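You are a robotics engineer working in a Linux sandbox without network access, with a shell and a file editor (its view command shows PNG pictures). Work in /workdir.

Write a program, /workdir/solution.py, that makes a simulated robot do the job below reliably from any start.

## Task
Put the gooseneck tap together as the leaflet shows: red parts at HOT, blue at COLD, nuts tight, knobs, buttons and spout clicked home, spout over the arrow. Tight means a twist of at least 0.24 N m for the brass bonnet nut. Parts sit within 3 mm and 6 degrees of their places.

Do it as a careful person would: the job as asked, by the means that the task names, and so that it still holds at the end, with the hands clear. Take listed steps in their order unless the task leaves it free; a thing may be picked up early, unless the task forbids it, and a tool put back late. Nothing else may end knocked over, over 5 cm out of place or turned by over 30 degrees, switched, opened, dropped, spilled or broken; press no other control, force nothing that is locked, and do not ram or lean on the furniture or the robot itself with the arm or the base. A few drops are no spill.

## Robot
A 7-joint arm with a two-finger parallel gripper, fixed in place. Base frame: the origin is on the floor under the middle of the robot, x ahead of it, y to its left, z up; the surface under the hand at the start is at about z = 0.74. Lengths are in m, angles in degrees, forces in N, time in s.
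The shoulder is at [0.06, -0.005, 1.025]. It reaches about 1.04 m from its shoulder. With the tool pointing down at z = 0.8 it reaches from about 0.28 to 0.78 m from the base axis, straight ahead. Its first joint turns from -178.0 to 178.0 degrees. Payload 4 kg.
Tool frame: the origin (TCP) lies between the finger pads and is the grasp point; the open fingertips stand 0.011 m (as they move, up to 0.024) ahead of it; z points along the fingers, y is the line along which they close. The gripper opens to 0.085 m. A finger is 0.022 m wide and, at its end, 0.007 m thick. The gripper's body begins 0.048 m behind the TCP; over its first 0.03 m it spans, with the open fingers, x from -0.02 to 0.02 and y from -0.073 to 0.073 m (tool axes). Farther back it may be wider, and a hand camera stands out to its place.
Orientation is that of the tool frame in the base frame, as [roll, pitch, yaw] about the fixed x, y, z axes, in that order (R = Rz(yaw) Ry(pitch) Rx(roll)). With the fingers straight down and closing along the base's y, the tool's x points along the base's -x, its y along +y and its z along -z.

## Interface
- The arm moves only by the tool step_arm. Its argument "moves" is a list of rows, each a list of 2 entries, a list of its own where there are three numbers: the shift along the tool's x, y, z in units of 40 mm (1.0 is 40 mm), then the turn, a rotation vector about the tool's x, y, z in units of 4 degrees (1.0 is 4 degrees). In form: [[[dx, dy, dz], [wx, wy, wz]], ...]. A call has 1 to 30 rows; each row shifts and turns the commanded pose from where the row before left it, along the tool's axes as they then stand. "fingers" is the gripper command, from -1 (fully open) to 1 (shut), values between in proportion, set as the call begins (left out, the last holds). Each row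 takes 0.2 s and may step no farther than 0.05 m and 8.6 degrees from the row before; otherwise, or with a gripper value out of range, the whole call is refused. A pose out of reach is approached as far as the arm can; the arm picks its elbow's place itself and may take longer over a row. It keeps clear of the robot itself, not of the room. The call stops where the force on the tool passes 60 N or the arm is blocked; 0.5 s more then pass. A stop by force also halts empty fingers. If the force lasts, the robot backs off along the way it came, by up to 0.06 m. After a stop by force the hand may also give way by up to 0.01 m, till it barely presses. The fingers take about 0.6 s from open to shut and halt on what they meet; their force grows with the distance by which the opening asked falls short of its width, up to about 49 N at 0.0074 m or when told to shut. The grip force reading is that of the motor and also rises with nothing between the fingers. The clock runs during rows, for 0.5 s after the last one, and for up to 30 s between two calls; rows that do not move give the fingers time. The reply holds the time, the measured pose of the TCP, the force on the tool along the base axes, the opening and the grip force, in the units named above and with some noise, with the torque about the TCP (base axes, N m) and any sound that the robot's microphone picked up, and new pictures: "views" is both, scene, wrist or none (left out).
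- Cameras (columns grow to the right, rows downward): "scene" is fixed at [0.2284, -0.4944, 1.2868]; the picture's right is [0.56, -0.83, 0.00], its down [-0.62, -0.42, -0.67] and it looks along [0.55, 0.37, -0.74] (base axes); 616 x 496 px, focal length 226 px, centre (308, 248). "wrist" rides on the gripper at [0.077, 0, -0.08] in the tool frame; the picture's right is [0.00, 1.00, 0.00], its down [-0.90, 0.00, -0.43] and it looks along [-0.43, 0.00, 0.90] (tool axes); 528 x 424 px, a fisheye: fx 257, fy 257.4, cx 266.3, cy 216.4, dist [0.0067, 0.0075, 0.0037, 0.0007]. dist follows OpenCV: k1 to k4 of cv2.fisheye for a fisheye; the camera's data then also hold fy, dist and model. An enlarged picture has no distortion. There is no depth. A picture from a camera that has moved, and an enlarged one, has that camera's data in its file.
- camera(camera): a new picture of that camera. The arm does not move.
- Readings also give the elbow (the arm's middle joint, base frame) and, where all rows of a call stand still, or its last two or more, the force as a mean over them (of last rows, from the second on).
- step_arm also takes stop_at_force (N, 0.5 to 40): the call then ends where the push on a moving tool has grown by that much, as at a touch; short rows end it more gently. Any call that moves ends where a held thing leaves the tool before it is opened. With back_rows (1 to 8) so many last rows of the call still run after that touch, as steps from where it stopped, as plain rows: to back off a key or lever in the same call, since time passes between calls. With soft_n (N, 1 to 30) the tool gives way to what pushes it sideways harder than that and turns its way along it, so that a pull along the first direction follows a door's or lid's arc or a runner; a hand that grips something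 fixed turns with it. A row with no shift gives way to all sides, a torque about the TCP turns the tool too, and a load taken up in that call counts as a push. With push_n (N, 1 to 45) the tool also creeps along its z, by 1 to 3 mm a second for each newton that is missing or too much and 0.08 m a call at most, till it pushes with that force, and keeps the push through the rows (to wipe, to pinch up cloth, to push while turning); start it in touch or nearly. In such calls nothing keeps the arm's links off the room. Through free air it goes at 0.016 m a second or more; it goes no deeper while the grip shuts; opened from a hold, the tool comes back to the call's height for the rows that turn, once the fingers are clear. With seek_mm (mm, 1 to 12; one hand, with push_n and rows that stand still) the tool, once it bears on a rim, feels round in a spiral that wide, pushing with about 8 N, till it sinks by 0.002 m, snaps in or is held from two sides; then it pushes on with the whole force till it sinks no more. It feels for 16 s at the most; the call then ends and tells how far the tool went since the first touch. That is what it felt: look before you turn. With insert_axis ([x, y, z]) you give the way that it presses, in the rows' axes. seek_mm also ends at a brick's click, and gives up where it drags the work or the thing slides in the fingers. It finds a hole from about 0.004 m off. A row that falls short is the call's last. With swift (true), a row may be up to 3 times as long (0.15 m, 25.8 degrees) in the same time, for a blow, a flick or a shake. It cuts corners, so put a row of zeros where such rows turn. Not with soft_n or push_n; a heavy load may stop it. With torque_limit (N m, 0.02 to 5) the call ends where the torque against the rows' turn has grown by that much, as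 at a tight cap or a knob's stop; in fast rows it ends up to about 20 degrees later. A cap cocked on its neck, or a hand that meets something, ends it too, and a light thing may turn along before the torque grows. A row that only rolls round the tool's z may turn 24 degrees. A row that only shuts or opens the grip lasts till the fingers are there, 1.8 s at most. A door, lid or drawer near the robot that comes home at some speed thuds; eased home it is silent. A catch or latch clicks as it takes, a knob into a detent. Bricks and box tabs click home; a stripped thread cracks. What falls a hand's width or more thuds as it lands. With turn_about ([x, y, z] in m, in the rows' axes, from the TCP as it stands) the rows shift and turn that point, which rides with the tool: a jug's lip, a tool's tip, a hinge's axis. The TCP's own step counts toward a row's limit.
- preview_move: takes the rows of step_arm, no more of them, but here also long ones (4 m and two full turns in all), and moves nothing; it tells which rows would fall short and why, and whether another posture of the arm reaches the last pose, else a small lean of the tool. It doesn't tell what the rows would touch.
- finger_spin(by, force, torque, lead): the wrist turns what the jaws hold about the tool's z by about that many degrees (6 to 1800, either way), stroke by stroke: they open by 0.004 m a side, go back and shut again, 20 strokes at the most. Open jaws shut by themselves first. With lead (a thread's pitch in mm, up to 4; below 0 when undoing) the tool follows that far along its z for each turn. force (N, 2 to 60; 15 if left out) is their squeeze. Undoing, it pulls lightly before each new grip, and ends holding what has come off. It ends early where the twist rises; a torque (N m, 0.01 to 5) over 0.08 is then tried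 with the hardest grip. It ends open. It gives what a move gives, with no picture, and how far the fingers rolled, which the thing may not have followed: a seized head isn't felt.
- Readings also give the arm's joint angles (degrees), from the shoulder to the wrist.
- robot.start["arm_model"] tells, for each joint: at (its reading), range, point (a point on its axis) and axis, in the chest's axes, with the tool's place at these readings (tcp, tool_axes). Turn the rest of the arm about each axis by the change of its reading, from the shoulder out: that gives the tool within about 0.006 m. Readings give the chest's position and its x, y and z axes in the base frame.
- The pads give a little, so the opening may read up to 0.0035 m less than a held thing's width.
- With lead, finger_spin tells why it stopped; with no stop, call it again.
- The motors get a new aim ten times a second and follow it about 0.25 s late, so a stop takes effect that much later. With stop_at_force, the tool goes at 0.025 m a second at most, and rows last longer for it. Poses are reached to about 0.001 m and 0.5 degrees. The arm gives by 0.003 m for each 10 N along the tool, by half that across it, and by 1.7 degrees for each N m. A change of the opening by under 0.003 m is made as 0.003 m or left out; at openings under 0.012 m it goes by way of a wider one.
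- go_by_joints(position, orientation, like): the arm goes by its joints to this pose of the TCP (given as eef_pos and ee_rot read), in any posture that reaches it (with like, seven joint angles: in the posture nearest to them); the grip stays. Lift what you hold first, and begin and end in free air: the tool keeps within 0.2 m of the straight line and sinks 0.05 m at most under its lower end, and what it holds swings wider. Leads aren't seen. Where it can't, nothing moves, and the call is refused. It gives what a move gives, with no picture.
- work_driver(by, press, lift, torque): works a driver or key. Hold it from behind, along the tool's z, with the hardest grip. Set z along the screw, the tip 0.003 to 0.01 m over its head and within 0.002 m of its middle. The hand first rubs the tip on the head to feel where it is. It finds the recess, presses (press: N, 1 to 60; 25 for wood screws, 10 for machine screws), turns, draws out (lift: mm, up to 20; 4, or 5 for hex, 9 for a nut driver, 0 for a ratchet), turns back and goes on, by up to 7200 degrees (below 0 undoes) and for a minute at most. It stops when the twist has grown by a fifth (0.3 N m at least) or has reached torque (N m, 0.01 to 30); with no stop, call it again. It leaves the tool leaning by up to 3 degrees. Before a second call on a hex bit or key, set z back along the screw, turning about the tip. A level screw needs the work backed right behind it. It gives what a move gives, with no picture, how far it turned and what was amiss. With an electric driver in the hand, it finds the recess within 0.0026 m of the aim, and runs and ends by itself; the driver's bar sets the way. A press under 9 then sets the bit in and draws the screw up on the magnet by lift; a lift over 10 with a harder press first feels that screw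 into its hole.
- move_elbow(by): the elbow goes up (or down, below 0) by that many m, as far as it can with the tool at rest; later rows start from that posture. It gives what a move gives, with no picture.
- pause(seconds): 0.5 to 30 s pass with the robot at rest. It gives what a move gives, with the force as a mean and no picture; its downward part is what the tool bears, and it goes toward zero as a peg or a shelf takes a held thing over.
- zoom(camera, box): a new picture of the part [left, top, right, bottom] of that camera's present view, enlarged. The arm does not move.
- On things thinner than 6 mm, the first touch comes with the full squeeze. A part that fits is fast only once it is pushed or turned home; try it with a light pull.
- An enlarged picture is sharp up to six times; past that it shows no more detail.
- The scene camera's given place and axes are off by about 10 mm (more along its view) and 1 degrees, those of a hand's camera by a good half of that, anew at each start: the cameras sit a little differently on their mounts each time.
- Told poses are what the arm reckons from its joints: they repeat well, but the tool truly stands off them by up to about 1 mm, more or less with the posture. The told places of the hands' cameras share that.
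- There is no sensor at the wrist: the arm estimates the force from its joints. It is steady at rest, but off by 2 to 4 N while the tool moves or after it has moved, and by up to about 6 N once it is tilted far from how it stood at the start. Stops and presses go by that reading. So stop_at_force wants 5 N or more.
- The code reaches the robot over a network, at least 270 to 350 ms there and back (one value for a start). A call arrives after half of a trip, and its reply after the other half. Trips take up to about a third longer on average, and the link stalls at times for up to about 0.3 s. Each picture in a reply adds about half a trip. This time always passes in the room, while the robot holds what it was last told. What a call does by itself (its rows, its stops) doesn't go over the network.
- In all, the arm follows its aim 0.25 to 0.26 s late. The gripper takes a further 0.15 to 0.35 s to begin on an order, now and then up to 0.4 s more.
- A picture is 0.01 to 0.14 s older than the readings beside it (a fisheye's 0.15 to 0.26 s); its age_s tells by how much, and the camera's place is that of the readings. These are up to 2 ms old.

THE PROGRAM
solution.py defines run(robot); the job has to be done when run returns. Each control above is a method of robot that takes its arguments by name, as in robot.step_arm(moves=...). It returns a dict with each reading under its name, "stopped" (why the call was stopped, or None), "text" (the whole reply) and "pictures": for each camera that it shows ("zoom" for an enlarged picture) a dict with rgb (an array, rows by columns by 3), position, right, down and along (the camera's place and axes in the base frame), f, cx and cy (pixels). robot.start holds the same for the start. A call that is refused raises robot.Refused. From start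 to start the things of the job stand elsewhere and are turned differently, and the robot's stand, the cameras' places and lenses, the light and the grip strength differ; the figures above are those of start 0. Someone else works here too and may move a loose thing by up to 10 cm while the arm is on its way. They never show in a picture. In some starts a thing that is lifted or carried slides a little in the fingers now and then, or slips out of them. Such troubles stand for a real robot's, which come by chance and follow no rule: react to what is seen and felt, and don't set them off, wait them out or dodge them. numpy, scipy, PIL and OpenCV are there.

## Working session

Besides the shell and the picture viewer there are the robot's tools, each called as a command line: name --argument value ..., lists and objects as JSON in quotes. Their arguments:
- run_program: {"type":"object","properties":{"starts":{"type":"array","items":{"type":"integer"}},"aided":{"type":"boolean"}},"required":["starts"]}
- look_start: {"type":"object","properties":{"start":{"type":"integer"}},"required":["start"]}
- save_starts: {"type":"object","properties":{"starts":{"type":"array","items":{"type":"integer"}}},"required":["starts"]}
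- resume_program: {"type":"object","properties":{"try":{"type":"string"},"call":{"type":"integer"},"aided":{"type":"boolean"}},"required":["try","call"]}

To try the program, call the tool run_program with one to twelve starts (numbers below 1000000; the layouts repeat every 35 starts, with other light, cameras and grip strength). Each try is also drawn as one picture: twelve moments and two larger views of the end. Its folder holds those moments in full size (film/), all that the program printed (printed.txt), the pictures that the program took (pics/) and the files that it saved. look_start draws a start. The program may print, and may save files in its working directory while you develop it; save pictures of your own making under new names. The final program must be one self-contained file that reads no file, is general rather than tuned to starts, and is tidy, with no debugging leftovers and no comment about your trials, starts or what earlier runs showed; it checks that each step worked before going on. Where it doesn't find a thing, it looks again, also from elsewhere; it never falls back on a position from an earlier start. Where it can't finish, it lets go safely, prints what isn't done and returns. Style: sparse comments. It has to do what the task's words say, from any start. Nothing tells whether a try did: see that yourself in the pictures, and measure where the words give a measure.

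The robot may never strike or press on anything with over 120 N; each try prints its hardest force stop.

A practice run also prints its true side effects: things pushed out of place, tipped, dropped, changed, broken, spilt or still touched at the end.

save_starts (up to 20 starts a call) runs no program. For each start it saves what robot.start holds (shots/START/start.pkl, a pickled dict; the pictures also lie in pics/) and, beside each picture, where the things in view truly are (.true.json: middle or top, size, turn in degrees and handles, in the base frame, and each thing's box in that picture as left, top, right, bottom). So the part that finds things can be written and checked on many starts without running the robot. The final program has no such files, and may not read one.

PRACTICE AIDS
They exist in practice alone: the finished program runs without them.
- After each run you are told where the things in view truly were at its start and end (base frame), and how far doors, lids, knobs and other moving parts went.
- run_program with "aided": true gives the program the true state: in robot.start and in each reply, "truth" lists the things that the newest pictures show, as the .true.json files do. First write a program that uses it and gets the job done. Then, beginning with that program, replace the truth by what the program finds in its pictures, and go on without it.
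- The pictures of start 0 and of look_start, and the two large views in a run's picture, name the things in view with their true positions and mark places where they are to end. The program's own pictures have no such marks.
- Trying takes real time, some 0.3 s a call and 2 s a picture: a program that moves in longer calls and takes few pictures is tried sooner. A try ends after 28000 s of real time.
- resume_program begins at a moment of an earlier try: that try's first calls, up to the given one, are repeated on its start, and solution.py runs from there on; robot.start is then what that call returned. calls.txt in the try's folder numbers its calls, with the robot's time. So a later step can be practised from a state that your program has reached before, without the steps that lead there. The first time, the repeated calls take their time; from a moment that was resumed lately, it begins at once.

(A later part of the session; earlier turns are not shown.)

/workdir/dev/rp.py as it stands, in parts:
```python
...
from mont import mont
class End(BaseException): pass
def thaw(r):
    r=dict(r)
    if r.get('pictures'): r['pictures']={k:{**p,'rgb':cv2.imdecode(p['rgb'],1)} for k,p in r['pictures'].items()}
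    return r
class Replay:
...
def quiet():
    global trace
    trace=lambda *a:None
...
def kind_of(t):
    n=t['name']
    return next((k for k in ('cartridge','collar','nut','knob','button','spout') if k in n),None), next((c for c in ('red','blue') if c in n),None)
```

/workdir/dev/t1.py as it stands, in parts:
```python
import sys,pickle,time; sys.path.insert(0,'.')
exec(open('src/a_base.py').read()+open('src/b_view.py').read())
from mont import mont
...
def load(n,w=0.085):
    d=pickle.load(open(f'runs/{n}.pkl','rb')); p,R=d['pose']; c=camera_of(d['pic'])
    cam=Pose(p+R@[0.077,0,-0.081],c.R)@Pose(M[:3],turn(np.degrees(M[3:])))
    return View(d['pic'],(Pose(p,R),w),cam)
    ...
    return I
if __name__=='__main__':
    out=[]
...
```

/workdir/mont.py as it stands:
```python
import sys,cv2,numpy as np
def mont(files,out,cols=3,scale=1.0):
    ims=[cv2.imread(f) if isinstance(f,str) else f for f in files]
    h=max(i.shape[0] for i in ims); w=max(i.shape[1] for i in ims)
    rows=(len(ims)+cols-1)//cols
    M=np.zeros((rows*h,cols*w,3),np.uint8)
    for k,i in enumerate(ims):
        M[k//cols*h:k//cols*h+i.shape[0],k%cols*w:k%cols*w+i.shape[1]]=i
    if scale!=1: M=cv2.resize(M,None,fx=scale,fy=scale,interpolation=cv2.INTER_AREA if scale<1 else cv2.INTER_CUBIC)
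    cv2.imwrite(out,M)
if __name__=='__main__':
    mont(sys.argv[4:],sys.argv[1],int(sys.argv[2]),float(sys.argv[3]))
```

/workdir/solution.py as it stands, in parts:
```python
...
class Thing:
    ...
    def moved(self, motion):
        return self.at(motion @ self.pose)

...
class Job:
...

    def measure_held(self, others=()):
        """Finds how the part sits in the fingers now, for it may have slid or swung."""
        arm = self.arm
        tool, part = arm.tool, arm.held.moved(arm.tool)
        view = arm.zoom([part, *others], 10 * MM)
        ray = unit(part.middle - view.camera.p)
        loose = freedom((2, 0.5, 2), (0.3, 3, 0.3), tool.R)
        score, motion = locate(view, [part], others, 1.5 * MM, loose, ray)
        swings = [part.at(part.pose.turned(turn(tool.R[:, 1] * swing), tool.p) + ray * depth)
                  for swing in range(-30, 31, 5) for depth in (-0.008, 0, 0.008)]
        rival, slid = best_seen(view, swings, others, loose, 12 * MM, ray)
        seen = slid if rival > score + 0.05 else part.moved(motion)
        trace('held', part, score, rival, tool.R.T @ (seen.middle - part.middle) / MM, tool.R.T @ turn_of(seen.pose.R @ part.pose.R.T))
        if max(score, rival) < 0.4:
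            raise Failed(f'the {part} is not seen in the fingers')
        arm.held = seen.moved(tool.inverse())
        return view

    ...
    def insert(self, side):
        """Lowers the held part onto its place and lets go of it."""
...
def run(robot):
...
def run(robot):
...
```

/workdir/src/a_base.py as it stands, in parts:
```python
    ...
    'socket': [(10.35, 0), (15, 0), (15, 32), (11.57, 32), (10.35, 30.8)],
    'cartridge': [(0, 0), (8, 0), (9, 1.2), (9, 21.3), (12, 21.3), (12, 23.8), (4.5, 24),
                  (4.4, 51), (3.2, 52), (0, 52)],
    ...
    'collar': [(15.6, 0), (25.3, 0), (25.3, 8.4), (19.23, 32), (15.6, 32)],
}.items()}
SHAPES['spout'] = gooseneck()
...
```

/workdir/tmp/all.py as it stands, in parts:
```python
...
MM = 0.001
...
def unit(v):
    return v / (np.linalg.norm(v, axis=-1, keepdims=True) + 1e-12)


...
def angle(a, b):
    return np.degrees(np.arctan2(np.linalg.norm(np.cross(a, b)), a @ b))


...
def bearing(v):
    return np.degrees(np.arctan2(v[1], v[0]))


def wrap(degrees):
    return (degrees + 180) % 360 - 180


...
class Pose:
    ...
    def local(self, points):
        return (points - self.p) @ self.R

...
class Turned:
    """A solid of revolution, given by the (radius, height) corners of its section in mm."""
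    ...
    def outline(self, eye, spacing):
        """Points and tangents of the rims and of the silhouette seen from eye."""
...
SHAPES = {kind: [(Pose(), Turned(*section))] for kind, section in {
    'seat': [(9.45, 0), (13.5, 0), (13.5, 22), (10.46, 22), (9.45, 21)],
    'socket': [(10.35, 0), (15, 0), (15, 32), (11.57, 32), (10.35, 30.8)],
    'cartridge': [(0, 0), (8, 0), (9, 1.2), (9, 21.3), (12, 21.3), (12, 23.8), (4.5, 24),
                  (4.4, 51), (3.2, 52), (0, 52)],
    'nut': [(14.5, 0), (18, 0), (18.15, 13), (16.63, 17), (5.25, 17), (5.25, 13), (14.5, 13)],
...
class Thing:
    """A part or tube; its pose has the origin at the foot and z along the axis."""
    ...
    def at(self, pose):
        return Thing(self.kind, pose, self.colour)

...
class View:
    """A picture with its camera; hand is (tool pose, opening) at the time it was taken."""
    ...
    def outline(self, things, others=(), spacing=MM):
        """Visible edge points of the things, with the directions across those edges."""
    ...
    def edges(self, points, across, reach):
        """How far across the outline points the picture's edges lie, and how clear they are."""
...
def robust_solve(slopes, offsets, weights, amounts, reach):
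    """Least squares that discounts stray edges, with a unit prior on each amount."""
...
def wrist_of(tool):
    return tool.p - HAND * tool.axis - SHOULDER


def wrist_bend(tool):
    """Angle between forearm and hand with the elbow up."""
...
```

```bash
cd /workdir && for s in 5 19; do echo == $s; grep -v "revisit\|confirm\|heard: snap" runs/020_start$s/trace.txt | cut -c1-170 | awk '/pick nut/{f=1} f||NR<20' | head -70; done
```

```text
== 5
[18] calibrated [-1.8357  0.964   1.3872  0.4134  0.9093  0.2926] [ 0.61   -0.15    0.7893] -179.9 rms 0.101
[18] labels [0.585 -0.462]
[18] rack 0.963 [0.698  0.136  0.7593] 0
[18] stand 0.766 [ 0.718  -0.448   0.7693] 97.0
[18] leaflet 0.967 [ 0.79   -0.224   0.7393] -170.0
[21] spout 0.732 [ 0.7203 -0.4494  0.7412] -179.3 0.963
[22] identify blue [ 0.4919 -0.0555] blue cartridge 0.885 [ 0.4909 -0.0564  0.7393] 0
[23] identify other [ 0.4352 -0.2079] collar 0.872 [ 0.4366 -0.2052  0.7393] 0
[24] identify tan [0.466  0.0494] nut 0.959 [0.4626 0.0555 0.7393] 0
[25] identify blue [0.6367 0.1035] blue button 0.818 [0.6369 0.1056 0.7393] 0
[26] identify red [0.5562 0.1465] red button 0.906 [0.5555 0.1484 0.7393] 0
[27] identify other [ 0.5305 -0.48  ] knob 0.734 [ 0.5291 -0.4792  0.7393] 0
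[28] identify tan [0.6523 0.3038] nut 0.877 [0.6524 0.3076 0.7393] 0
[29] identify red [0.8426 0.2123] red cartridge 0.821 [0.8367 0.2066 0.7393] 0
[32] identify other [ 0.3209 -0.3254] knob 0.827 [ 0.3204 -0.3253  0.7393] 0
[32] pick red cartridge [0.8367 0.2066 0.7393] 0 cost 2.3 [  5.   0. -20.] None
[40] gripped 8.8 [8.0 72.3 -24.7 34.0 24.6 56.7 -2.0]
[41] insert red cartridge cost 2.1 [  5.   0. -20.]
[44] held red cartridge 0.615 0.483 [-0.1188  0.3259 -0.2227] [ 0.0424 -0.0532  0.0154]
[66] pick nut [0.4626 0.0555 0.7393] 0 cost 0.000147 [1. 0. 0.] None
[73] gripped 36.0 [-5.8 40.4 -19.3 113.6 25.2 30.0 -21.3]
[74] insert nut cost 0.0308 [ 5.  0. -0.]
[77] held nut 0.813 0.813 [-0.4682  0.2118  0.5957] [ 0.0359 -0.3137 -0.0003]
[77] target 0.852 [0.1988 0.2973 0.    ] [-19.9 38.5 -23.5 87.6 17.0 57.4 -8.0]
[79] inserted False -0.998 [-0.4724 -0.0051 -0.9994]
[85] spin [-0.4514  0.2171 -3.6851] [fingers rolled: 920.0]
[86]    stopped: the twist at the wrist rose to the torque asked for [0.61 -0.0481 0.828] [-0.6 -1.9 -0.7]
[86] spin [ 0.4486  0.4171 -5.4851] [fingers rolled: 509.0]
[88] pick nut [0.6524 0.3076 0.7393] 0 cost 0.00033 [2. 0. 0.] None
[90] gone nut [0.6524 0.3076 0.7393]
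[91] identify tan [0.656  0.2612] nut 0.92 [0.6503 0.2494 0.7393] 0
[91] PROBLEM the nut has been moved
[91] pick nut [0.6503 0.2494 0.7393] 0 cost 0.201 [-53.   0.   0.] None
[98] gripped 35.2 [26.0 60.7 7.6 58.9 -7.6 60.8 -48.4]
[99] insert nut cost 0.0188 [4. 0. 0.]
[102] held nut 0.846 0.846 [-0.4884  0.1305  0.727 ] [-0.1164 -0.2133 -0.0008]
[102] target 0.873 [-0.2415 -0.4183  0.    ] [-22.5 42.2 4.5 76.2 -3.4 61.8 7.5]
[104]    stopped: stopped in row 25: the force on the tool changed by as much as was asked; the commanded po [0.611 -0.253 0.838] [-2.2 0.9 0.6]
[104] inserted True 2.8 [ 0.1021 -0.4308  2.7704]
[105] PROBLEM the nut did not go in
[105] insert nut cost 0.0391 [ 4.  0. -0.]
[108] held nut 0.866 0.868 [0.0539 0.0069 2.6053] [-0.0189 -0.106  -0.    ]
[108] target 0.861 [-0.1561 -0.4042  0.    ] [-22.5 42.0 4.6 76.1 -3.3 61.7 7.5]
[110]    stopped: stopped in row 23: the force on the tool changed by as much as was asked; the commanded po [0.61 -0.252 0.842] [-1.2 -1.3 0.6]
[110] inserted True 4.3 [-0.5842  0.2252  4.2643]
[111] PROBLEM the nut did not go in
[111] set down nut 0 [ 0.4198 -0.0304  0.7393] cost 1.4 [ 4.  0. -0.]
[114] held nut 0.858 0.858 [0.4493 0.0412 2.3721] [ 0.017   0.1126 -0.0001]
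[116] down 0.318 -0.603 [-5.8 34.8 -1.1 122.6 2.1 22.5 3.1]
[121] identify tan [ 0.4221 -0.0309] nut 0.954 [ 0.4206 -0.0311  0.7393] 0
[121] pick nut [ 0.4206 -0.0311  0.7393] 0 cost 0.00119 [4. 0. 0.] None
[128] gripped 34.8 [-6.4 35.7 -1.5 122.3 1.7 22.1 3.7]
[129] insert nut cost 0.0377 [4. 0. 0.]
[131]    stopped: stopped in row 5: the held thing left the tool; the commanded pose is now the measured one [0.498 -0.109 0.845] [0.4 -1.3 1.8]
[131] PROBLEM the part slipped out of the fingers
[134] identify tan [ 0.4962 -0.0207] nut 0.761 [ 0.4948 -0.0201  0.7564] 179.8
[134] pick nut [ 0.4948 -0.0201  0.7564] 179.8 cost 23.0 [ 17.   0. -55.] -90
[135]     out of reach, approached as far as the arm can: row 8 (row 8: joint 4 at its end (1 is at the shoulder); short by 0.007 m and 3.0 degrees)
[135] PROBLEM the arm was held up on its way
[135] unwinding [-56.7 25.5 -45.5 144.9 -17.5 -16.3 41.9]
[138] pick nut [ 0.4948 -0.0201  0.7564] 179.8 cost 23.0 [ 17.   0. -55.] -90
[139]     out of reach, approached as far as the arm can: row 6 (row 6: joint 4 at its end (1 is at the shoulder); short by 0.016 m and 2.0 degrees)
[139] PROBLEM the arm was held up on its way
[139] unwinding [-16.4 2.4 5.8 145.0 -107.3 17.9 128.3]
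[142] pick nut [ 0.4948 -0.0201  0.7564] 179.8 cost 23.0 [ 17.   0. -55.] -90
[143]     out of reach, approached as far as the arm can: row 7 (row 7: joint 4, 7 at its end (1 is at the shoulder); short by 0.018 m and 2.0 degrees)
[143] PROBLEM the arm was held up on its way
[143] unwinding [-55.8 12.9 -42.2 144.8 -154.7 15.2 176.0]
[146] pick nut [ 0.4948 -0.0201  0.7564] 179.8 cost 23.0 [ 17.   0. -55.] -90
[147]     out of reach, approached as far as the arm can: row 7 (row 7: joint 4 at its end (1 is at the shoulder); short by 0.026 m and 3.0 degrees)
== 19
[18] calibrated [-1.0279  2.6703  7.0148  0.2284  0.5569 -0.0682] [0.6074 0.3955 0.7895] -134.8 rms 0.19
[18] labels [0.41 -0.306]
[18] rack 0.928 [0.462  0.656  0.7595] -137.0
[18] stand 0.732 [0.89   0.26   0.7695] -149.0
[18] leaflet 0.97 [0.85   0.508  0.7395] -141.0
[21] spout 0.712 [0.8966 0.2626 0.7417] -134.4 1.1
[22] identify tan [0.4411 0.37  ] nut 0.934 [0.4404 0.3696 0.7395] 0
[23] identify other [0.5586 0.2008] collar 0.782 [0.5533 0.2015 0.7395] 0
[24] identify blue [0.2408 0.4839] blue button 0.873 [0.2374 0.4852 0.7395] 0
[25] identify other [0.7007 0.1525] knob 0.754 [0.6986 0.1516 0.7395] 0
[26] identify red [0.3638 0.597 ] red button 0.418 [0.3792 0.5812 0.7515] 90.0
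[27] identify other [0.67  0.002] knob 0.763 [0.6683 0.002  0.7395] 0
[28] identify red [0.2754 0.6521] red button 0.858 [0.2734 0.6553 0.7395] 0
[29] identify blue [0.3965 0.7576] blue cartridge 0.816 [0.3966 0.7496 0.7395] 0
[34] identify red [0.3743 0.5646] red cartridge 0.864 [0.3733 0.5609 0.7395] 0
[35] identify tan [0.3557 0.6248] nut 0.899 [0.3568 0.6254 0.7395] 0
[35] pick red cartridge [0.3733 0.5609 0.7395] 0 cost 0.00364 [-1.  0.  0.] None
[42] gripped 8.6 [52.5 61.1 -20.6 56.7 19.9 65.1 -11.8]
[43] insert red cartridge cost 0.452 [ 0.  0. -0.]
[68] pick nut [0.4404 0.3696 0.7395] 0 cost 0.00144 [-5.  0.  0.] None
[75] gripped 35.3 [35.7 49.5 -14.0 88.0 15.1 44.4 -15.9]
[76] insert nut cost 0.026 [ 0.  0. -0.]
[79] held nut 0.809 0.81 [-0.1453  0.5166  0.3022] [-0.0544 -0.5942 -0.0006]
[79] target 0.865 [-0.0289  0.2632  0.    ] [37.5 51.9 -16.4 58.2 13.6 71.5 -7.2]
[81]    stopped: stopped in row 24: the force on the tool changed by as much as was asked; the commanded po [0.535 0.467 0.834] [-4.5 -4.2 -2.8]
[81] inserted True -0.402 [-0.4265 -0.8703 -0.4056]
[87] spin [ 0.4849  0.5277 -2.3931] [fingers rolled: 880.0]
[88]    stopped: the twist at the wrist rose to the torque asked for [0.536 0.468 0.83] [-1.0 0.6 0.2]
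[88] spin [ 0.5849  0.5277 -3.7931] [fingers rolled: 553.0]
[90] pick nut [0.3568 0.6254 0.7395] 0 cost 0.00159 [-5.  0.  0.] None
[97] gripped 35.3 [62.0 69.7 -8.8 38.8 8.6 71.9 -7.5]
[98] PROBLEM there is no room to fit the nut
[98] PROBLEM there is no room to fit the nut
[98] set down nut 0 [0.36   0.3735 0.7395] cost 1.3 [8. 0. 0.]
[101] held nut 0.843 0.847 [-0.4915 -0.01    0.8189] [ 0.1117 -0.0859  0.0002]
[103] down 0.241 -0.499 [45.0 44.5 -9.4 99.2 10.8 36.9 -0.6]
[108] identify tan [0.3614 0.3759] nut 0.951 [0.3602 0.3746 0.7395] 0
[108] pick nut [0.3602 0.3746 0.7395] 0 cost 0.000191 [-2.  0.  0.] None
[115] gripped 36.0 [46.5 44.2 -7.2 99.6 8.5 36.4 -8.5]
[116] PROBLEM there is no room to fit the nut
[116] PROBLEM there is no room to fit the nut
[116] set down nut 0 [0.36   0.3735 0.7395] cost 0.57 [ 8.  0. -0.]
[118] held nut 0.861 0.862 [-0.1099  0.2985  0.2152] [-0.0664 -0.1642 -0.0005]
[120] down 0.151 -0.364 [44.6 44.4 -9.8 99.8 11.5 36.2 -0.9]
[125] identify tan [0.3614 0.3756] nut 0.955 [0.3604 0.3743 0.7395] 0
[125] pick nut [0.3604 0.3743 0.7395] 0 cost 0.000182 [-2.  0.  0.] None
[132] gripped 35.6 [46.1 44.4 -7.7 99.2 8.9 36.9 -8.8]
[133] PROBLEM there is no room to fit the nut
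[133] PROBLEM there is no room to fit the nut
[133] set down nut 0 [0.36   0.3735 0.7395] cost 0.553 [ 8.  0. -0.]
[135] held nut 0.847 0.852 [-0.3154  0.4191  0.3814] [ 0.0372 -0.1844  0.    ]
[137] down 0.316 -0.38 [44.5 44.7 -10.2 99.1 11.8 37.2 -1.4]
[142] identify tan [0.3612 0.3757] nut 0.955 [0.3604 0.3745 0.7395] 0
[142] pick nut [0.3604 0.3745 0.7395] 0 cost 0.000186 [-2.  0.  0.] None
[149] gripped 35.3 [45.9 44.5 -8.0 98.9 9.3 37.4 -9.3]
[150] PROBLEM there is no room to fit the nut
[150] PROBLEM there is no room to fit the nut
[150] set down nut 0 [0.36   0.3735 0.7395] cost 0.554 [8. 0. 0.]
[152] held nut 0.837 0.837 [-0.1983  0.2043  0.1353] [-0.0097  0.2625  0.0002]
[154] down 0.186 -0.392 [44.2 44.9 -10.7 98.7 12.2 37.8 -1.4]
[159] identify tan [0.3618 0.3757] nut 0.954 [0.3608 0.3743 0.7395] 0
[159] cpu 26.6
```

```bash
cd /workdir && cat > dev/t9.py <<'EOF'
exec(open('dev/rp.py').read())
first,log=pickle.load(open('runs/020_start5/log.pkl','rb'))
for i in (97,98,101,102,107,108):
    n,k,r=log[i]
    print(i,n,[ (t) for t in r.get('truth',[]) if 'nut' in t['name']][:1], r.get('eef_pos'), r.get('ee_rot'), list((r.get('pictures') or {}).keys()))
print(log[103][2]['text'])
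print(log[101][2]['text'])
EOF
python3 dev/t9.py
```

```text
97 step_arm [{'name': 'brass bonnet nut', 'centre': [0.65, 0.25, 0.749], 'size': [0.036, 0.036, 0.017], 'yaw': -107.0, 'tilt': 0, 'foot_top_z': [0.74, 0.757]}] [0.6504, 0.2495, 0.766] [-180.0, 0.0, -29.9] []
98 step_arm [{'name': 'brass bonnet nut', 'centre': [0.65, 0.25, 0.788], 'size': [0.036, 0.036, 0.017], 'yaw': -107.0, 'tilt': 0, 'foot_top_z': [0.78, 0.797]}] [0.6497, 0.2497, 0.8057] [-180.0, 0.0, -29.9] []
101 zoom [{'name': 'brass bonnet nut', 'centre': [0.567, -0.235, 0.859], 'size': [0.036, 0.036, 0.017], 'yaw': -97.0, 'tilt': 0, 'foot_top_z': [0.851, 0.868]}] None None ['zoom']
102 step_arm [{'name': 'brass bonnet nut', 'centre': [0.61, -0.252, 0.862], 'size': [0.036, 0.036, 0.017], 'yaw': -97.0, 'tilt': 0, 'foot_top_z': [0.854, 0.871]}] [0.61, -0.2527, 0.8796] [-179.8, -0.4, -19.9] []
107 zoom [{'name': 'brass bonnet nut', 'centre': [0.569, -0.236, 0.859], 'size': [0.036, 0.036, 0.017], 'yaw': -96.0, 'tilt': 0, 'foot_top_z': [0.851, 0.868]}] None None ['zoom']
108 step_arm [{'name': 'brass bonnet nut', 'centre': [0.612, -0.252, 0.859], 'size': [0.036, 0.036, 0.017], 'yaw': -95.0, 'tilt': 0, 'foot_top_z': [0.85, 0.867]}] [0.6108, -0.252, 0.8812] [-179.8, -0.3, -19.4] []
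clock: 324.1
eef_pos: [0.6107, -0.2525, 0.8375]
ee_rot: [-179.7, -0.3, -19.9]
wrist_force: [-2.2, 0.9, 0.6]
wrist_torque: [-0.15, -0.3, 0.12]
opening: 0.0352
gripper_force: 47.6
joint angles: [-22.8, 50.6, 4.3, 66.9, -4.1, 62.4, 7.6]
elbow: [0.3581, -0.131, 1.292]
joints allow a turn about the tool's z of: [210.0, -200.0]
chest position: [-0.0001, 0.0001, 1.025]
chest axes: [[1.0, 0.0, 0.0], [0.0, 1.0, 0.0], [0.0, 0.0, 1.0]]
stopped in row 25: the force on the tool changed by as much as was asked; the commanded pose now lies on the row's line, as far along as the tool got
2.12 times; it has an f, cx and cy of its own
```

```bash
cd /workdir && cat > dev/t9.py <<'EOF'
exec(open('dev/rp.py').read())
for d in sorted(glob.glob('runs/019_*')+glob.glob('runs/020_*')):
    first,log=pickle.load(open(d+'/log.pkl','rb'))
    prev=None
    for i,(n,k,r) in enumerate(log):
        if isinstance(r,str) or 'eef_pos' not in r: continue
        tool=Pose(r['eef_pos'],Rotation.from_euler('xyz',r['ee_rot'],degrees=True).as_matrix())
        held=None
        if r['gripper_force']>30 and r['opening']>0.005:
            c=[(np.linalg.norm(np.array(t['centre'])-tool.p),t) for t in r.get('truth',[]) if kind_of(t)[0] and 'centre' in t]
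            if c:
                dd,t=min(c,key=lambda x:x[0])
                if dd<0.06: held=(t['name'],tool.local(np.array(t['centre']))/MM,t.get('tilt'),angle(tool.axis,-Z),i,t.get('yaw')-bearing(tool.R[:,0]))
        if held and prev and held[0]==prev[0]:
            j=held[1]-prev[1]
            if np.linalg.norm(j)>1.9 or abs(held[2]-prev[2])>2.5: print(d[5:],i,held[0],'jump',j.round(1),'tilt',prev[2],held[2],'lean %.0f %.0f'%(prev[3],held[3]),'dyaw %.0f'%wrap(held[5]-prev[5]), 'stop' if r['stopped'] else '')
        prev=held
EOF
python3 dev/t9.py
```

```text
020_start1 262 gooseneck spout jump [-0.3  1.1  0.1] tilt 1 9 lean 47 38 dyaw 0 
020_start19 43 red cartridge jump [-1.  -0.4  1.6] tilt 0 0 lean 0 0 dyaw 0 
020_start3 267 gooseneck spout jump [-0.7  0.9 -0.5] tilt 1 7 lean 47 41 dyaw -1 
020_start5 105 brass bonnet nut jump [ 0.3 -0.9  2.2] tilt 0 0 lean 0 0 dyaw 1 
020_start5 108 brass bonnet nut jump [1.2 0.5 2.3] tilt 0 0 lean 0 0 dyaw 0 
020_start7 258 red index button jump [ 0.7 -0.5 -0.3] tilt 180 90 lean 55 35 dyaw 46 
020_start7 260 red index button jump [-0.3 -0.3  0.4] tilt 90 87 lean 35 38 dyaw 3 
020_start7 275 red index button jump [ 0.6 -0.5 -0.3] tilt 90 0 lean 30 60 dyaw 40 
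020_start7 378 gooseneck spout jump [15.9 -0.6 12.1] tilt 1 1 lean 47 47 dyaw -3 
020_start7 380 gooseneck spout jump [  9.6  -0.3 -14.1] tilt 1 21 lean 47 41 dyaw -17 
020_start7 381 gooseneck spout jump [0.3 0.1 0.5] tilt 21 24 lean 41 38 dyaw -1 
020_start8 248 gooseneck spout jump [ 2.7 -0.4  0.1] tilt 1 0 lean 47 47 dyaw 1 
```

```bash
cd /workdir && cat > dev/t9.py <<'EOF'
exec(open('dev/rp.py').read())
import collections
W=[]
for d in sorted(glob.glob('runs/019_*')+glob.glob('runs/020_*')):
    first,log=pickle.load(open(d+'/log.pkl','rb'))
    for i,(n,k,r) in enumerate(log):
        if isinstance(r,str) or 'eef_pos' not in r: continue
        tool=Pose(r['eef_pos'],Rotation.from_euler('xyz',r['ee_rot'],degrees=True).as_matrix())
        W.append((r['joint angles'][3],np.linalg.norm(wrist_of(tool)),r['joint angles'][5],wrist_bend(tool)))
W=np.array(W)
for lo in range(0,150,10):
    m=(W[:,0]>=lo)&(W[:,0]<lo+10)
    if m.any(): 
        L=np.sqrt(0.421**2+0.314**2+2*0.421*0.314*np.cos(np.radians(W[m,0])))
        print(lo,m.sum(),W[m,1].min().round(3),W[m,1].max().round(3),'err',(W[m,1]-L).min().round(4),(W[m,1]-L).max().round(4),'bend diff',(abs(W[m,2])-W[m,3]).min().round(0),(abs(W[m,2])-W[m,3]).max().round(0))
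for f in sorted(glob.glob('shots/*/pics/*scene.true.json'),key=lambda f:int(f.split('/')[1])):
    T=json.load(open(f)); T=T if isinstance(T,list) else T.get('things',T)
    names=[t['name'] for t in T]
    b=[t for t in T if 'body' in t['name']]; s=[t for t in T if 'spout' in t['name'] and 'stand' not in t['name']]
    print(f.split('/')[1],[(t['centre'][:2],t.get('yaw')) for t in b+s])
print(names)
EOF
python3 dev/t9.py; grep -B6 -A8 "no longer" runs/020_start6/trace.txt | cut -c1-170
```

```text
20 80 0.71 0.725 err -0.0038 0.0037 bend diff -3.0 2.0
30 119 0.69 0.711 err -0.0027 0.0044 bend diff -3.0 2.0
40 83 0.665 0.692 err -0.0043 0.0051 bend diff -4.0 3.0
50 225 0.636 0.667 err -0.0054 0.0038 bend diff -4.0 6.0
60 290 0.603 0.641 err -0.0059 0.0055 bend diff -5.0 18.0
70 428 0.566 0.61 err -0.0055 0.0059 bend diff -7.0 10.0
80 165 0.524 0.567 err -0.0061 0.0055 bend diff -4.0 10.0
90 88 0.479 0.524 err -0.006 0.0033 bend diff -0.0 6.0
100 192 0.429 0.477 err -0.0073 0.0026 bend diff -0.0 18.0
110 46 0.383 0.429 err -0.0037 0.002 bend diff -0.0 4.0
120 27 0.34 0.377 err -0.0045 0.0041 bend diff 0.0 13.0
130 3 0.291 0.31 err -0.0034 0.004 bend diff 1.0 13.0
140 7 0.236 0.244 err -0.0078 -0.0002 bend diff -6.0 1.0
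0 [([0.739, -0.243], 83.0), ([0.667, -0.55], -90.0)]
1 [([0.713, -0.076], -90.0), ([0.666, -0.4], -90.0)]
2 [([0.683, 0.036], 173.0), ([0.666, -0.35], -90.0)]
3 [([0.761, 0.039], -18.0), ([0.666, -0.15], -90.0)]
4 [([0.368, -0.539], -161.0), ([0.365, -0.648], -135.0)]
5 [([0.436, -0.205], 18.0), ([0.666, -0.45], -90.0)]
6 [([0.75, -0.141], -8.0), ([0.666, -0.25], -90.0)]
7 [([0.714, 0.047], 47.0), ([0.666, -0.15], -90.0)]
8 [([0.518, -0.244], 103.0), ([0.716, -0.4], -90.0)]
9 [([0.732, -0.043], -94.0), ([0.666, -0.15], -90.0)]
10 [([0.626, -0.578], -156.0), ([0.666, -0.45], -90.0)]
11 [([0.484, -0.103], 148.0), ([0.666, -0.35], -90.0)]
12 [([0.426, -0.183], -37.0), ([0.666, -0.5], -90.0)]
13 [([0.447, -0.388], 166.0), ([0.666, -0.4], -90.0)]
14 [([0.762, -0.069], 176.0), ([0.716, -0.4], -90.0)]
15 [([0.762, -0.107], -58.0), ([0.666, -0.35], -90.0)]
16 [([0.54, -0.384], -24.0), ([0.666, -0.45], -90.0)]
17 [([0.747, 0.14], -120.0), ([0.666, -0.15], -90.0)]
18 [([0.802, -0.229], -13.0), ([0.666, -0.4], -90.0)]
19 [([0.554, 0.202], 74.0), ([0.86, 0.224], -45.0)]
['red cartridge', 'blue cartridge', 'chrome spout collar', 'brass bonnet nut', 'brass bonnet nut', 'white tap knob', 'white tap knob', 'blue index button', 'gooseneck spout']
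[237] inserted False -0.834 [-0.074  -0.6902 -0.8401]
[240] confirm collar 0.749 [ 0.8247 -0.5144  0.    ] [0. 0. 0.]
[241] confirm collar 0.756 [ 0.8815 -0.5506  0.    ] [0. 0. 0.]
[241] pick spout [ 0.7166 -0.2466  0.7432] 1.0 cost 4.8 [100.  -0.  46.] None
[245] revisit spout 0.502 [ 2.5242 -3.4367  0.    ]
[248] revisit spout 0.372 [1.5932 2.6684 0.    ]
[250] PROBLEM the spout is no longer where it was
[253] spout 0.677 [ 0.7202 -0.2508  0.7425] -179.4 1.4
[253] pick spout [ 0.7202 -0.2508  0.7425] 1.4 cost 4.9 [100.  -2.  47.] None
[256] revisit spout 0.578 [-0.2045 -1.9638  0.    ]
[259] revisit spout 0.572 [ 0.2438 -0.444   0.    ]
[260] gripped 18.4 [-0.4 72.3 7.2 38.1 40.9 79.7 70.2]
[261] insert spout cost 4.8 [74. -0. 47.]
[264] held spout 0.473 0.492 [ 0.5595  0.0157 -1.5888] [-0.3311 -0.355  -0.3436]
[264] target 0.606 [0.2789 0.3485 0.    ] [25.4 57.7 2.0 54.0 35.9 97.2 51.3]
```

View /workdir/runs/020_start7/film.png

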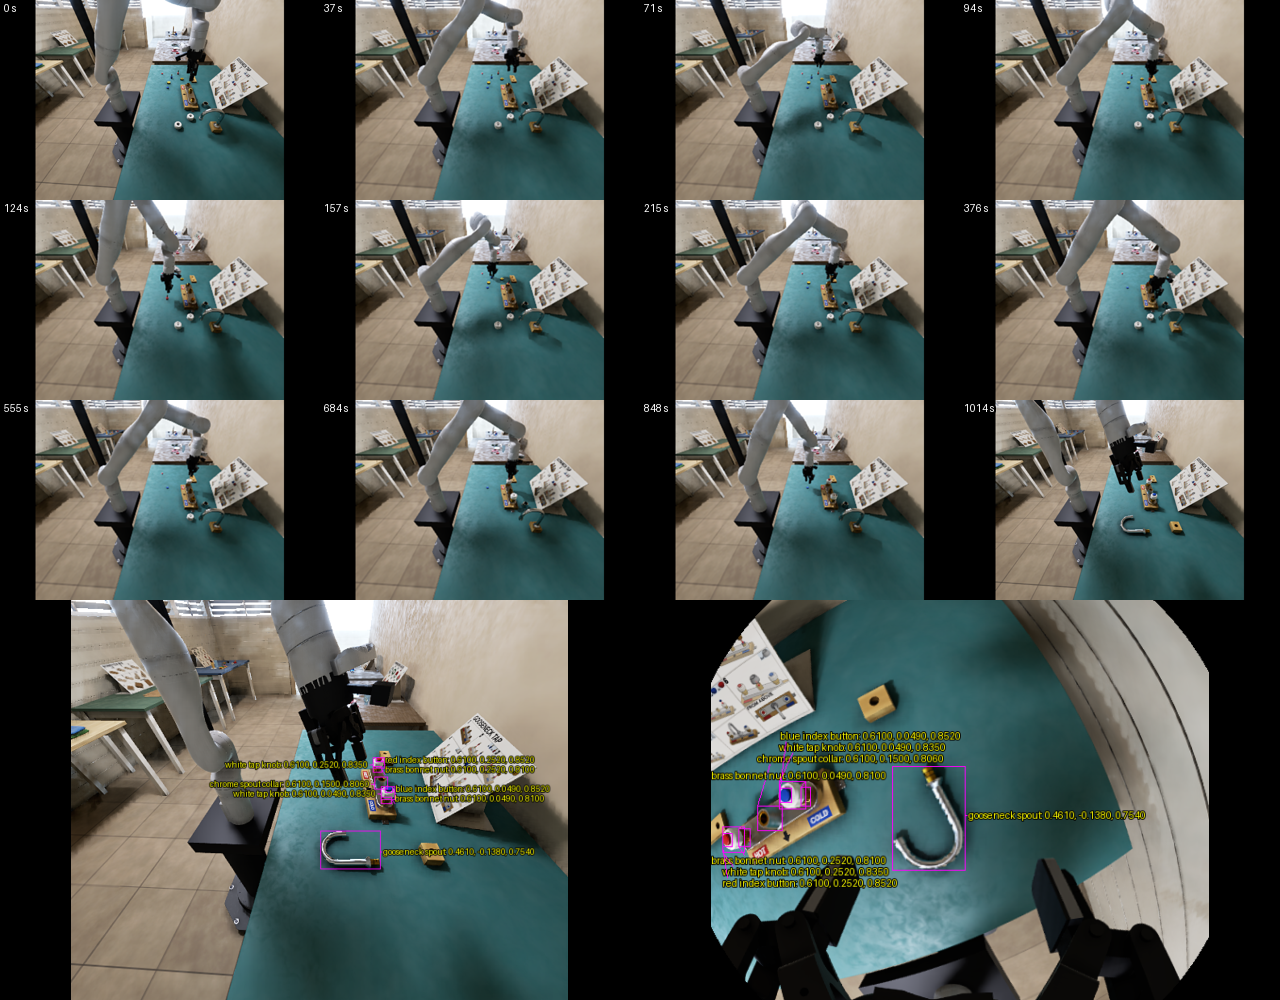

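```bash
cd /workdir && cat > dev/collect.py <<'EOF'
import sys,pickle,glob,os
sys.path.insert(0,'.')
d=sys.argv[1]
REPLAY=True
exec(compile(open(f'runs/{d}/solution.py').read(),'old','exec'))
s=open('dev/rp.py').read()
exec(s[s.index('class End'):])
quiet()
OUT=[]
def pack(tag,v,things,others,extra=None):
    pic={**v.picture,'rgb':cv2.imencode('.png',v.picture['rgb'])[1]}
    f=lambda t:(t.kind,t.pose.p,t.pose.R,t.colour)
    OUT.append((tag,d,pic,(v.hand[0].p,v.hand[0].R,v.hand[1]),(v.camera.p,v.camera.R),[f(t) for t in things],[f(t) for t in others]))
_locate=locate
def locate(view,things,others=(),*a,**k):
    sc,m=_locate(view,things,others,*a,**k)
    who=sys._getframe(1).f_code.co_name
    if who in('revisit','confirm','insert') and sc>0.45: pack(who,view,[t.moved(m) for t in things],others)
    if who=='measure_held' and sc>0.45: pack('held',view,things,others)
    return sc,m
try: run(Replay(d))
except End as e: print('end',e)
pickle.dump(OUT,open(f'tmp/col_{d}.pkl','wb')); print(d,len(OUT))
EOF
ls runs | grep '^020' | xargs -P2 -n1 sh -c 'python3 dev/collect.py $0 2>&1 | tail -1'
```

```text
020_start19 30
020_start1 63
020_start3 61
020_start4 62
020_start5 27
020_start6 62
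020_start8 62
020_start7 82
```

```bash
cd /workdir && cat > dev/prof.py <<'EOF'
exec(open('dev/rp.py').read())
np.set_printoptions(precision=2,suppress=True,linewidth=200)
def load(kind):
    L=[]
    for f in sorted(glob.glob('tmp/col_*.pkl')):
        for tag,d,pic,hand,cam,things,others in pickle.load(open(f,'rb')):
            if len(things)==1 and things[0][0]==kind and things[0][2][2,2]>0.97:
                L.append((tag,d,pic,hand,cam,things,others))
    return L
def mk(t): return Thing(t[0],Pose(t[1],t[2]),t[3])
def view_of(pic,hand,cam): 
    v=View({**pic,'rgb':cv2.imdecode(pic['rgb'],1)},(Pose(hand[0],hand[1]),hand[2]),Pose(*cam)); v.rgb=v.rgb.astype(np.uint8); return v
if __name__=='__main__':
  for kind in sys.argv[1:]:
    L=load(kind)[::1][:48]
    V=[view_of(*l[2:5]) for l in L]; T=[mk(l[5][0]) for l in L]; O=[[mk(o) for o in l[6] if np.linalg.norm(o[1]-l[5][0][1])<0.08] for l in L]
    C0=SHAPES[kind][0][1].corners.copy(); n=len(C0); dC=np.zeros(2*n); A=np.zeros((len(L),3))
    sig=np.array([[0.7,0.7,0.5] if l[0]=='held' else [2,2,0.5] for l in L])*MM
    for it,reach in enumerate(np.array([1.0,0.7,0.5,0.4,0.4,0.4])*MM):
        C=C0+dC.reshape(n,2)*0.5*MM*(C0>0); SHAPES[kind]=[(Pose(),Turned(*(C/MM)))]
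        rows=[];b=[];W=[];cnt=np.zeros(n)
        for j,(v,t,o) in enumerate(zip(V,T,O)):
            tt=t.at(t.pose+A[j]*sig[j]); P,N=v.outline([tt],o)
            if len(P)<15: continue
            off,w=v.edges(P,N,reach); q=tt.pose.local(P); rh=np.c_[np.hypot(q[:,0],q[:,1]),q[:,2]]
            rad=unit(q*(1,1,0))@tt.pose.R.T; wt=np.zeros((len(P),n)); best=np.full(len(P),1e9)
            for i in range(n):
                a,c=C[i],C[(i+1)%n]; s=np.clip((rh-a)@(c-a)/((c-a)@(c-a)),0,1); dist=np.linalg.norm(a+s[:,None]*(c-a)-rh,axis=1)
                m=dist<best-1e-9; best[m]=dist[m]; wt[m]=0; wt[m,i]=1-s[m]; wt[m,(i+1)%n]=s[m]
            J=np.zeros((len(P),2*n+3*len(L)))
            J[:,:2*n]=(np.stack([wt*(N*rad).sum(1)[:,None],wt*(N@tt.pose.axis)[:,None]],-1)*(C0>0)).reshape(len(P),-1)*0.5*MM
            J[:,2*n+3*j:2*n+3*j+3]=N*sig[j]; rows.append(J); b.append(off); W.append(w*0.3); cnt+=(wt*w[:,None]).sum(0)
        J=np.vstack(rows); x=np.r_[dC,A.ravel()]
        x=robust_solve(J,np.concatenate(b)+J@x,np.concatenate(W),x,reach); dC=x[:2*n]; A=x[2*n:].reshape(-1,3)
    C=C0+dC.reshape(n,2)*0.5*MM*(C0>0)
    print(kind,len(L),[(round(a/MM,2),round(c/MM,2)) for a,c in C.tolist()]); print('  was',[(round(a/MM,2),round(c/MM,2)) for a,c in C0.tolist()],cnt.round())
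    for tag in ('revisit','held','confirm','insert'):
        m=np.array([l[0]==tag for l in L])
        if m.any(): 
            D=np.array([ (A[j]*sig[j])@L[j][3][1] for j in np.where(m)[0]])/MM; print('  ',tag,m.sum(),np.median(D,0),D.std(0))
EOF
python3 dev/prof.py cartridge nut knob button collar seat
```

```text
cartridge 48 [(0.0, 0.0), (8.42, 0.0), (8.95, 1.4), (8.88, 21.3), (12.06, 20.94), (11.98, 23.04), (4.49, 23.34), (4.4, 51.04), (3.22, 52.34), (0.0, 52.0)]
  was [(0.0, 0.0), (8.0, 0.0), (9.0, 1.2), (9.0, 21.3), (12.0, 21.3), (12.0, 23.8), (4.5, 24.0), (4.4, 51.0), (3.2, 52.0), (0.0, 52.0)] [   0.  311.  726.   24. 1810. 2704. 1611. 2337. 1041.    0.]
   revisit 20 [-0.01  0.    0.02] [0.15 0.01 0.18]
   held 10 [-0.07  0.22  0.04] [0.26 0.24 0.16]
   confirm 18 [-0.17  0.   -0.13] [0.09 0.01 0.13]
nut 48 [(14.41, 0.0), (17.89, 0.0), (18.02, 12.6), (16.58, 16.72), (5.2, 16.73), (5.13, 14.12), (14.5, 13.0)]
  was [(14.5, 0.0), (18.0, 0.0), (18.15, 13.0), (16.63, 17.0), (5.25, 17.0), (5.25, 13.0), (14.5, 13.0)] [ 260. 2632. 3717. 5162. 1607.  648.    0.]
   revisit 22 [-0.05 -0.01 -0.08] [0.13 0.03 0.3 ]
   held 13 [-0.05  0.22 -0.07] [0.2  0.17 0.26]
   confirm 13 [-0.09 -0.    0.12] [0.06 0.02 0.2 ]
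knob 48 [(4.89, 0.0), (17.5, 0.0), (22.47, 4.23), (23.14, 24.59), (20.12, 30.66), (10.18, 30.64), (9.35, 29.57), (9.37, 24.66), (4.71, 24.59)]
  was [(5.0, 0.0), (17.5, 0.0), (23.0, 5.5), (23.3, 25.0), (20.24, 31.0), (10.25, 31.0), (9.5, 30.0), (9.5, 23.0), (5.0, 23.0)] [  12.    0. 2428. 4975. 5853. 2637. 2798. 1436. 1719.]
   revisit 21 [-0.06 -0.   -0.08] [0.17 0.1  0.36]
   held 9 [-0.01  0.31 -0.01] [0.25 0.41 0.37]
   confirm 18 [-0.07  0.01 -0.06] [0.09 0.07 0.32]
button 48 [(0.0, 0.0), (8.05, 0.0), (8.7, 6.8), (11.94, 6.59), (11.93, 12.61), (9.97, 14.69), (0.0, 15.0)]
  was [(0.0, 0.0), (8.7, 0.0), (8.7, 6.8), (12.0, 6.8), (12.0, 13.0), (10.0, 15.0), (0.0, 15.0)] [   0.  219.    0. 1899. 3487. 2671.    0.]
   revisit 20 [-0.11 -0.01  0.07] [0.13 0.02 0.22]
   held 12 [-0.22  0.27  0.01] [0.22 0.49 0.18]
   confirm 16 [-0.06 -0.01 -0.12] [0.1  0.02 0.27]
collar 32 [(16.04, 0.0), (25.02, 0.0), (25.26, 7.66), (19.04, 31.75), (15.38, 31.71)]
  was [(15.6, 0.0), (25.3, 0.0), (25.3, 8.4), (19.23, 32.0), (15.6, 32.0)] [ 489. 1914. 2687. 4116. 3326.]
   revisit 14 [0.05 0.08 0.1 ] [0.18 0.14 0.27]
   held 6 [ 0.08  0.26 -0.  ] [0.33 0.39 0.35]
   confirm 12 [ 0.22 -0.02 -0.22] [0.11 0.11 0.26]
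seat 19 [(9.41, 0.0), (13.61, 0.0), (13.59, 21.18), (10.45, 22.14), (9.42, 20.82)]
  was [(9.45, 0.0), (13.5, 0.0), (13.5, 22.0), (10.46, 22.0), (9.45, 21.0)] [ 648.  794. 1977. 1181. 1407.]
   insert 19 [-0.05 -0.01 -0.03] [0.06 0.02 0.18]
```

```bash
cd /workdir && python3 - <<'EOF'
import re
s=open('src/a_base.py').read()
a=s.index("    'cartridge': ["); b=s.index("}.items()}")
s=s[:a]+"""    'cartridge': [(0, 0), (8.4, 0), (8.95, 1.4), (8.9, 21), (12, 21), (12, 23), (4.5, 23.3),
                  (4.4, 51), (3.2, 52.2), (0, 52.2)],
    'nut': [(14.4, 0), (17.9, 0), (18, 12.6), (16.6, 16.7), (5.2, 16.7), (5.2, 14), (14.4, 13)],
    'knob': [(4.8, 0), (17.5, 0), (22.5, 4.2), (23.15, 24.6), (20.1, 30.7), (10.2, 30.7),
             (9.35, 29.6), (9.35, 24.6), (4.8, 24.6)],
    'button': [(0, 0), (8.1, 0), (8.7, 6.6), (11.95, 6.6), (11.95, 12.6), (10, 14.7), (0, 14.7)],
    'collar': [(15.6, 0), (25, 0), (25.2, 7.7), (19.05, 31.7), (15.4, 31.7)],
"""+s[b:]
open('src/a_base.py','w').write(s)
EOF
grep -n "identify\|revisit" runs/020_start7/trace.txt | awk -F'[][]' '$2>215 && $2<290' | cut -c1-150
cat > dev/t9.py <<'EOF'
exec(open('dev/rp.py').read())
first,log=pickle.load(open('runs/020_start7/log.pkl','rb'))
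ims=[]
for i,(n,k,r) in enumerate(log):
    if n=='zoom' and (205<i<232 or 248<i<256 or 265<i<274):
        I=thaw(r)['pictures']['zoom']['rgb'][...,::-1].copy(); I=cv2.resize(I,(420,420)); cv2.putText(I,str(i),(5,22),0,0.7,(0,255,255),2); ims.append(I)
mont(ims,'tmp/m.png',4,0.7)
EOF
python3 dev/t9.py
```

```text
129:[219] identify red [0.4814 0.4503] red button 0.896 [0.4809 0.4488 0.7391] 0
131:[222] revisit red button 0.875 [0.6581 1.0496 0.    ]
132:[225] revisit red button 0.72 [0.9117 0.7074 0.    ]
149:[250] identify red [0.493  0.4319] red button 0.927 [0.4909 0.4298 0.7541] 179.8
151:[253] revisit red button 0.889 [0.9833 0.739  0.    ]
152:[256] revisit red button 0.926 [-0.6726  0.3425  0.    ]
158:[267] identify red [0.4912 0.429 ] red button 0.651 [0.4986 0.4244 0.7511] 90.0
160:[270] revisit red button 0.886 [ 0.5839 -0.5336  0.    ]
161:[273] revisit red button 0.896 [-0.1776  0.0471  0.    ]
166:[285] identify red [0.4926 0.4324] red button 0.941 [0.4914 0.431  0.7391] 0
```

View /workdir/tmp/m.png

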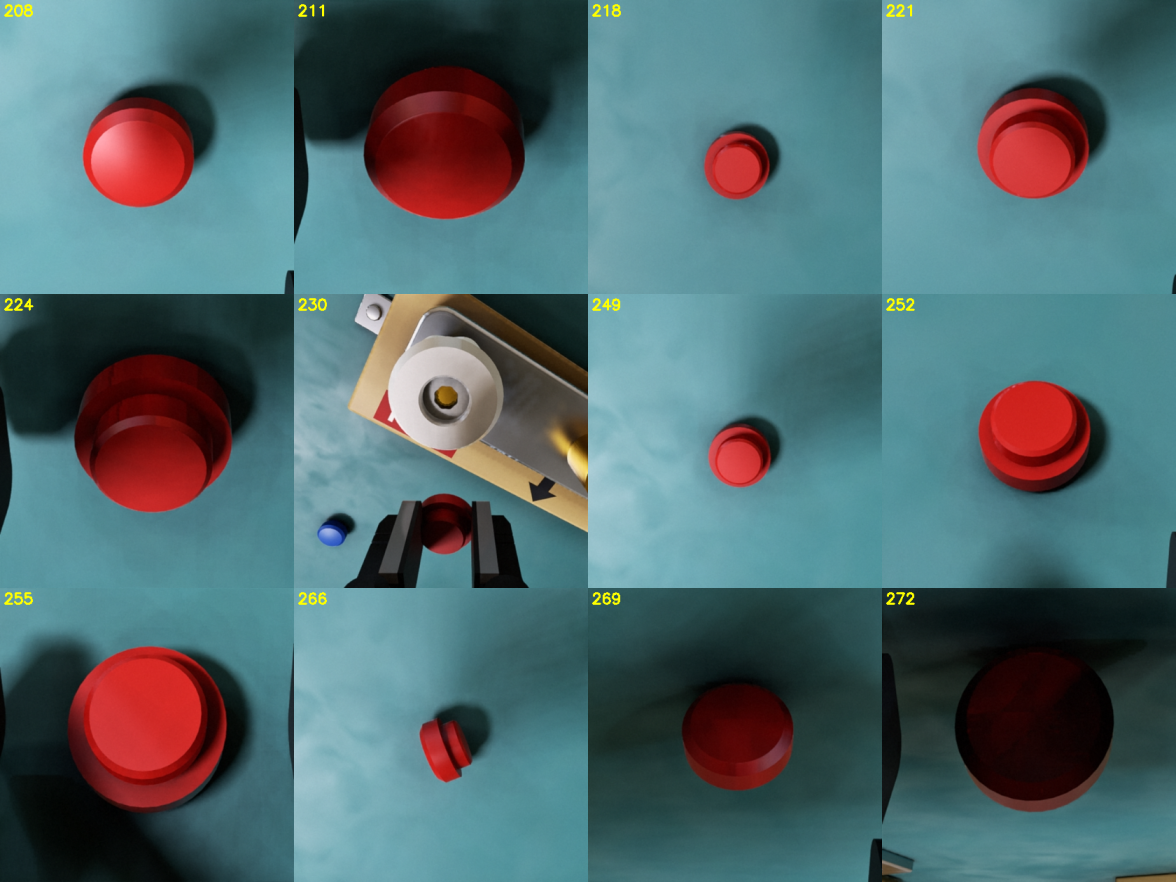

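```bash
cd /workdir && cat > dev/t9.py <<'EOF'
exec(open('dev/rp.py').read())
first,log=pickle.load(open('runs/020_start7/log.pkl','rb'))
for i in (173,215,349): r=log[i][2]; print(i,r['opening'],r['gripper_force'],r['stopped'][:50],r['clock'],log[i-1][2].get('clock'))
print({k:v for k,v in log[113][2].items() if k not in('truth','text')}); print(log[113][2]['text'][-500:]); print(log[112][2]['text'][-300:])
EOF
python3 dev/t9.py; cat runs/020_start4/printed.txt | tail -20 | cut -c1-200; grep -A12 "insert spout" runs/020_start[48]/trace.txt -h | cut -c1-150
```

```text
173 0.0335 0.0 stopped in row 4: the held thing left the tool; th 570.2 568.6
215 0.0 36.0 stopped in row 6: the held thing left the tool; th 648.5 646.8
349 0.0 23.5 stopped in row 4: the held thing left the tool; th 904.8 902.5
{'stopped': 'the twist at the wrist rose to the torque asked for', 'clock': 336.7, 'eef_pos': [0.6099, 0.2519, 0.8282], 'ee_rot': [179.8, -0.5, -97.1], 'wrist_force': [-2.0, -0.6, 1.3], 'mean force': [-1.86, -0.54, 1.43], 'wrist_torque': [0.14, -0.4, -0.08], 'opening': 0.0533, 'gripper_force': 0.1, 'joint angles': [35.2, 52.6, 22.5, 67.2, -19.3, 64.2, -109.5], 'elbow': [0.3378, 0.1889, 1.2781], 'chest position': [-0.0001, -0.0001, 1.0249], 'chest axes': [[1.0, 0.0, 0.0], [0.0, 1.0, 0.0], [0.0, 0.0, 1.0]], 'fingers rolled': 501.0, 'strokes': 5, 'pictures': {}}
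lock: 336.7
eef_pos: [0.6099, 0.2519, 0.8282]
ee_rot: [179.8, -0.5, -97.1]
wrist_force: [-2.0, -0.6, 1.3]
mean force: [-1.86, -0.54, 1.43]
wrist_torque: [0.14, -0.4, -0.08]
opening: 0.0533
gripper_force: 0.1
joint angles: [35.2, 52.6, 22.5, 67.2, -19.3, 64.2, -109.5]
elbow: [0.3378, 0.1889, 1.2781]
chest position: [-0.0001, -0.0001, 1.0249]
chest axes: [[1.0, 0.0, 0.0], [0.0, 1.0, 0.0], [0.0, 0.0, 1.0]]
fingers rolled: 501.0
strokes: 5
stopped: the twist at the wrist rose to the torque asked for
]
wrist_torque: [0.39, -0.5, -0.11]
opening: 0.0536
gripper_force: 0.0
joint angles: [41.4, 54.4, 35.6, 68.0, -30.4, 66.5, -165.7]
elbow: [0.3229, 0.223, 1.267]
chest position: [-0.0001, -0.0001, 1.0249]
chest axes: [[1.0, 0.0, 0.0], [0.0, 1.0, 0.0], [0.0, 0.0, 1.0]]
fingers rolled: 900.0
strokes: 6
The tap is assembled.
[247] insert spout cost 5.0 [95.  0. 47.]
[250] held spout 0.627 0.627 [-0.0794  0.3318  0.655 ] [ 0.3501 -0.1551 -0.1447]
[250] target 0.588 [-0.518 -0.964  0.   ] [-14.5 57.2 11.1 56.2 36.8 81.8 66.4]
[252]    stopped: stopped in row 22: the force on the tool changed by as much as was asked; the commanded po [0.538 -0.396 0.884] [-1.4 -2.4 -1.5]
[252] inserted True -0.872 [-0.1869 -0.2864 -0.8724]
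[255] confirm spout 0.65 [-2.1768  0.6464 -0.0433] [-0.8 -2.5 -1.3]
[258] confirm spout 0.861 [-1.8243  1.689  -1.7033] [-2.1 -2.1 -0.3]
[261] confirm spout 0.759 [-1.337   0.5284 -0.9066] [-0.9 -0.6 -4. ]
[267]     heard: snap
[267] pressed 1 [-0.53   -0.7113 -0.4954] [ 2.87   -2.6113 -1.9954] deep 20.0 [ 2.3 -1.1 25.5]
[271] confirm spout 0.857 [-0.4653  0.0008 -1.6332] [-0.9 -1.  -0.9]
[273] cpu 30.4
--
[247] insert spout cost 5.2 [109.   0.  47.]
[250] held spout 0.632 0.634 [3.8273 0.3096 0.4994] [-0.3451  1.0724 -1.0294]
[250] target 0.582 [-0.2146 -0.9819  0.    ] [19.8 48.1 14.2 76.0 41.4 64.0 69.0]
[252]    stopped: stopped in row 22: the force on the tool changed by as much as was asked; the commanded po [0.66 -0.104 0.886] [-2.9 -1.0 1.5]
[252] inserted True -2.7 [ 0.767  -0.9811 -2.6789]
[255] confirm spout 0.517 [-2.1717  2.9906  0.0214] [ 0.8 -2.   2.1]
[258] confirm spout 0.795 [-2.4726 -0.1535 -1.2395] [ 0.2 -2.9  0.6]
[261] confirm spout 0.712 [-2.2895 -0.0858 -0.7661] [ 0.9 -1.1 -0.9]
[265]     heard: snap
[265] pressed 1 [ 0.1732 -0.3433 -0.3611] [ 3.4732  0.3567 -1.5611] deep 12.0 [ 3.7 -0.2 16.7]
[269] confirm spout 0.759 [-0.3951 -0.1478 -1.1313] [ 0.  -1.3  0.2]
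[271] cpu 28.5
```

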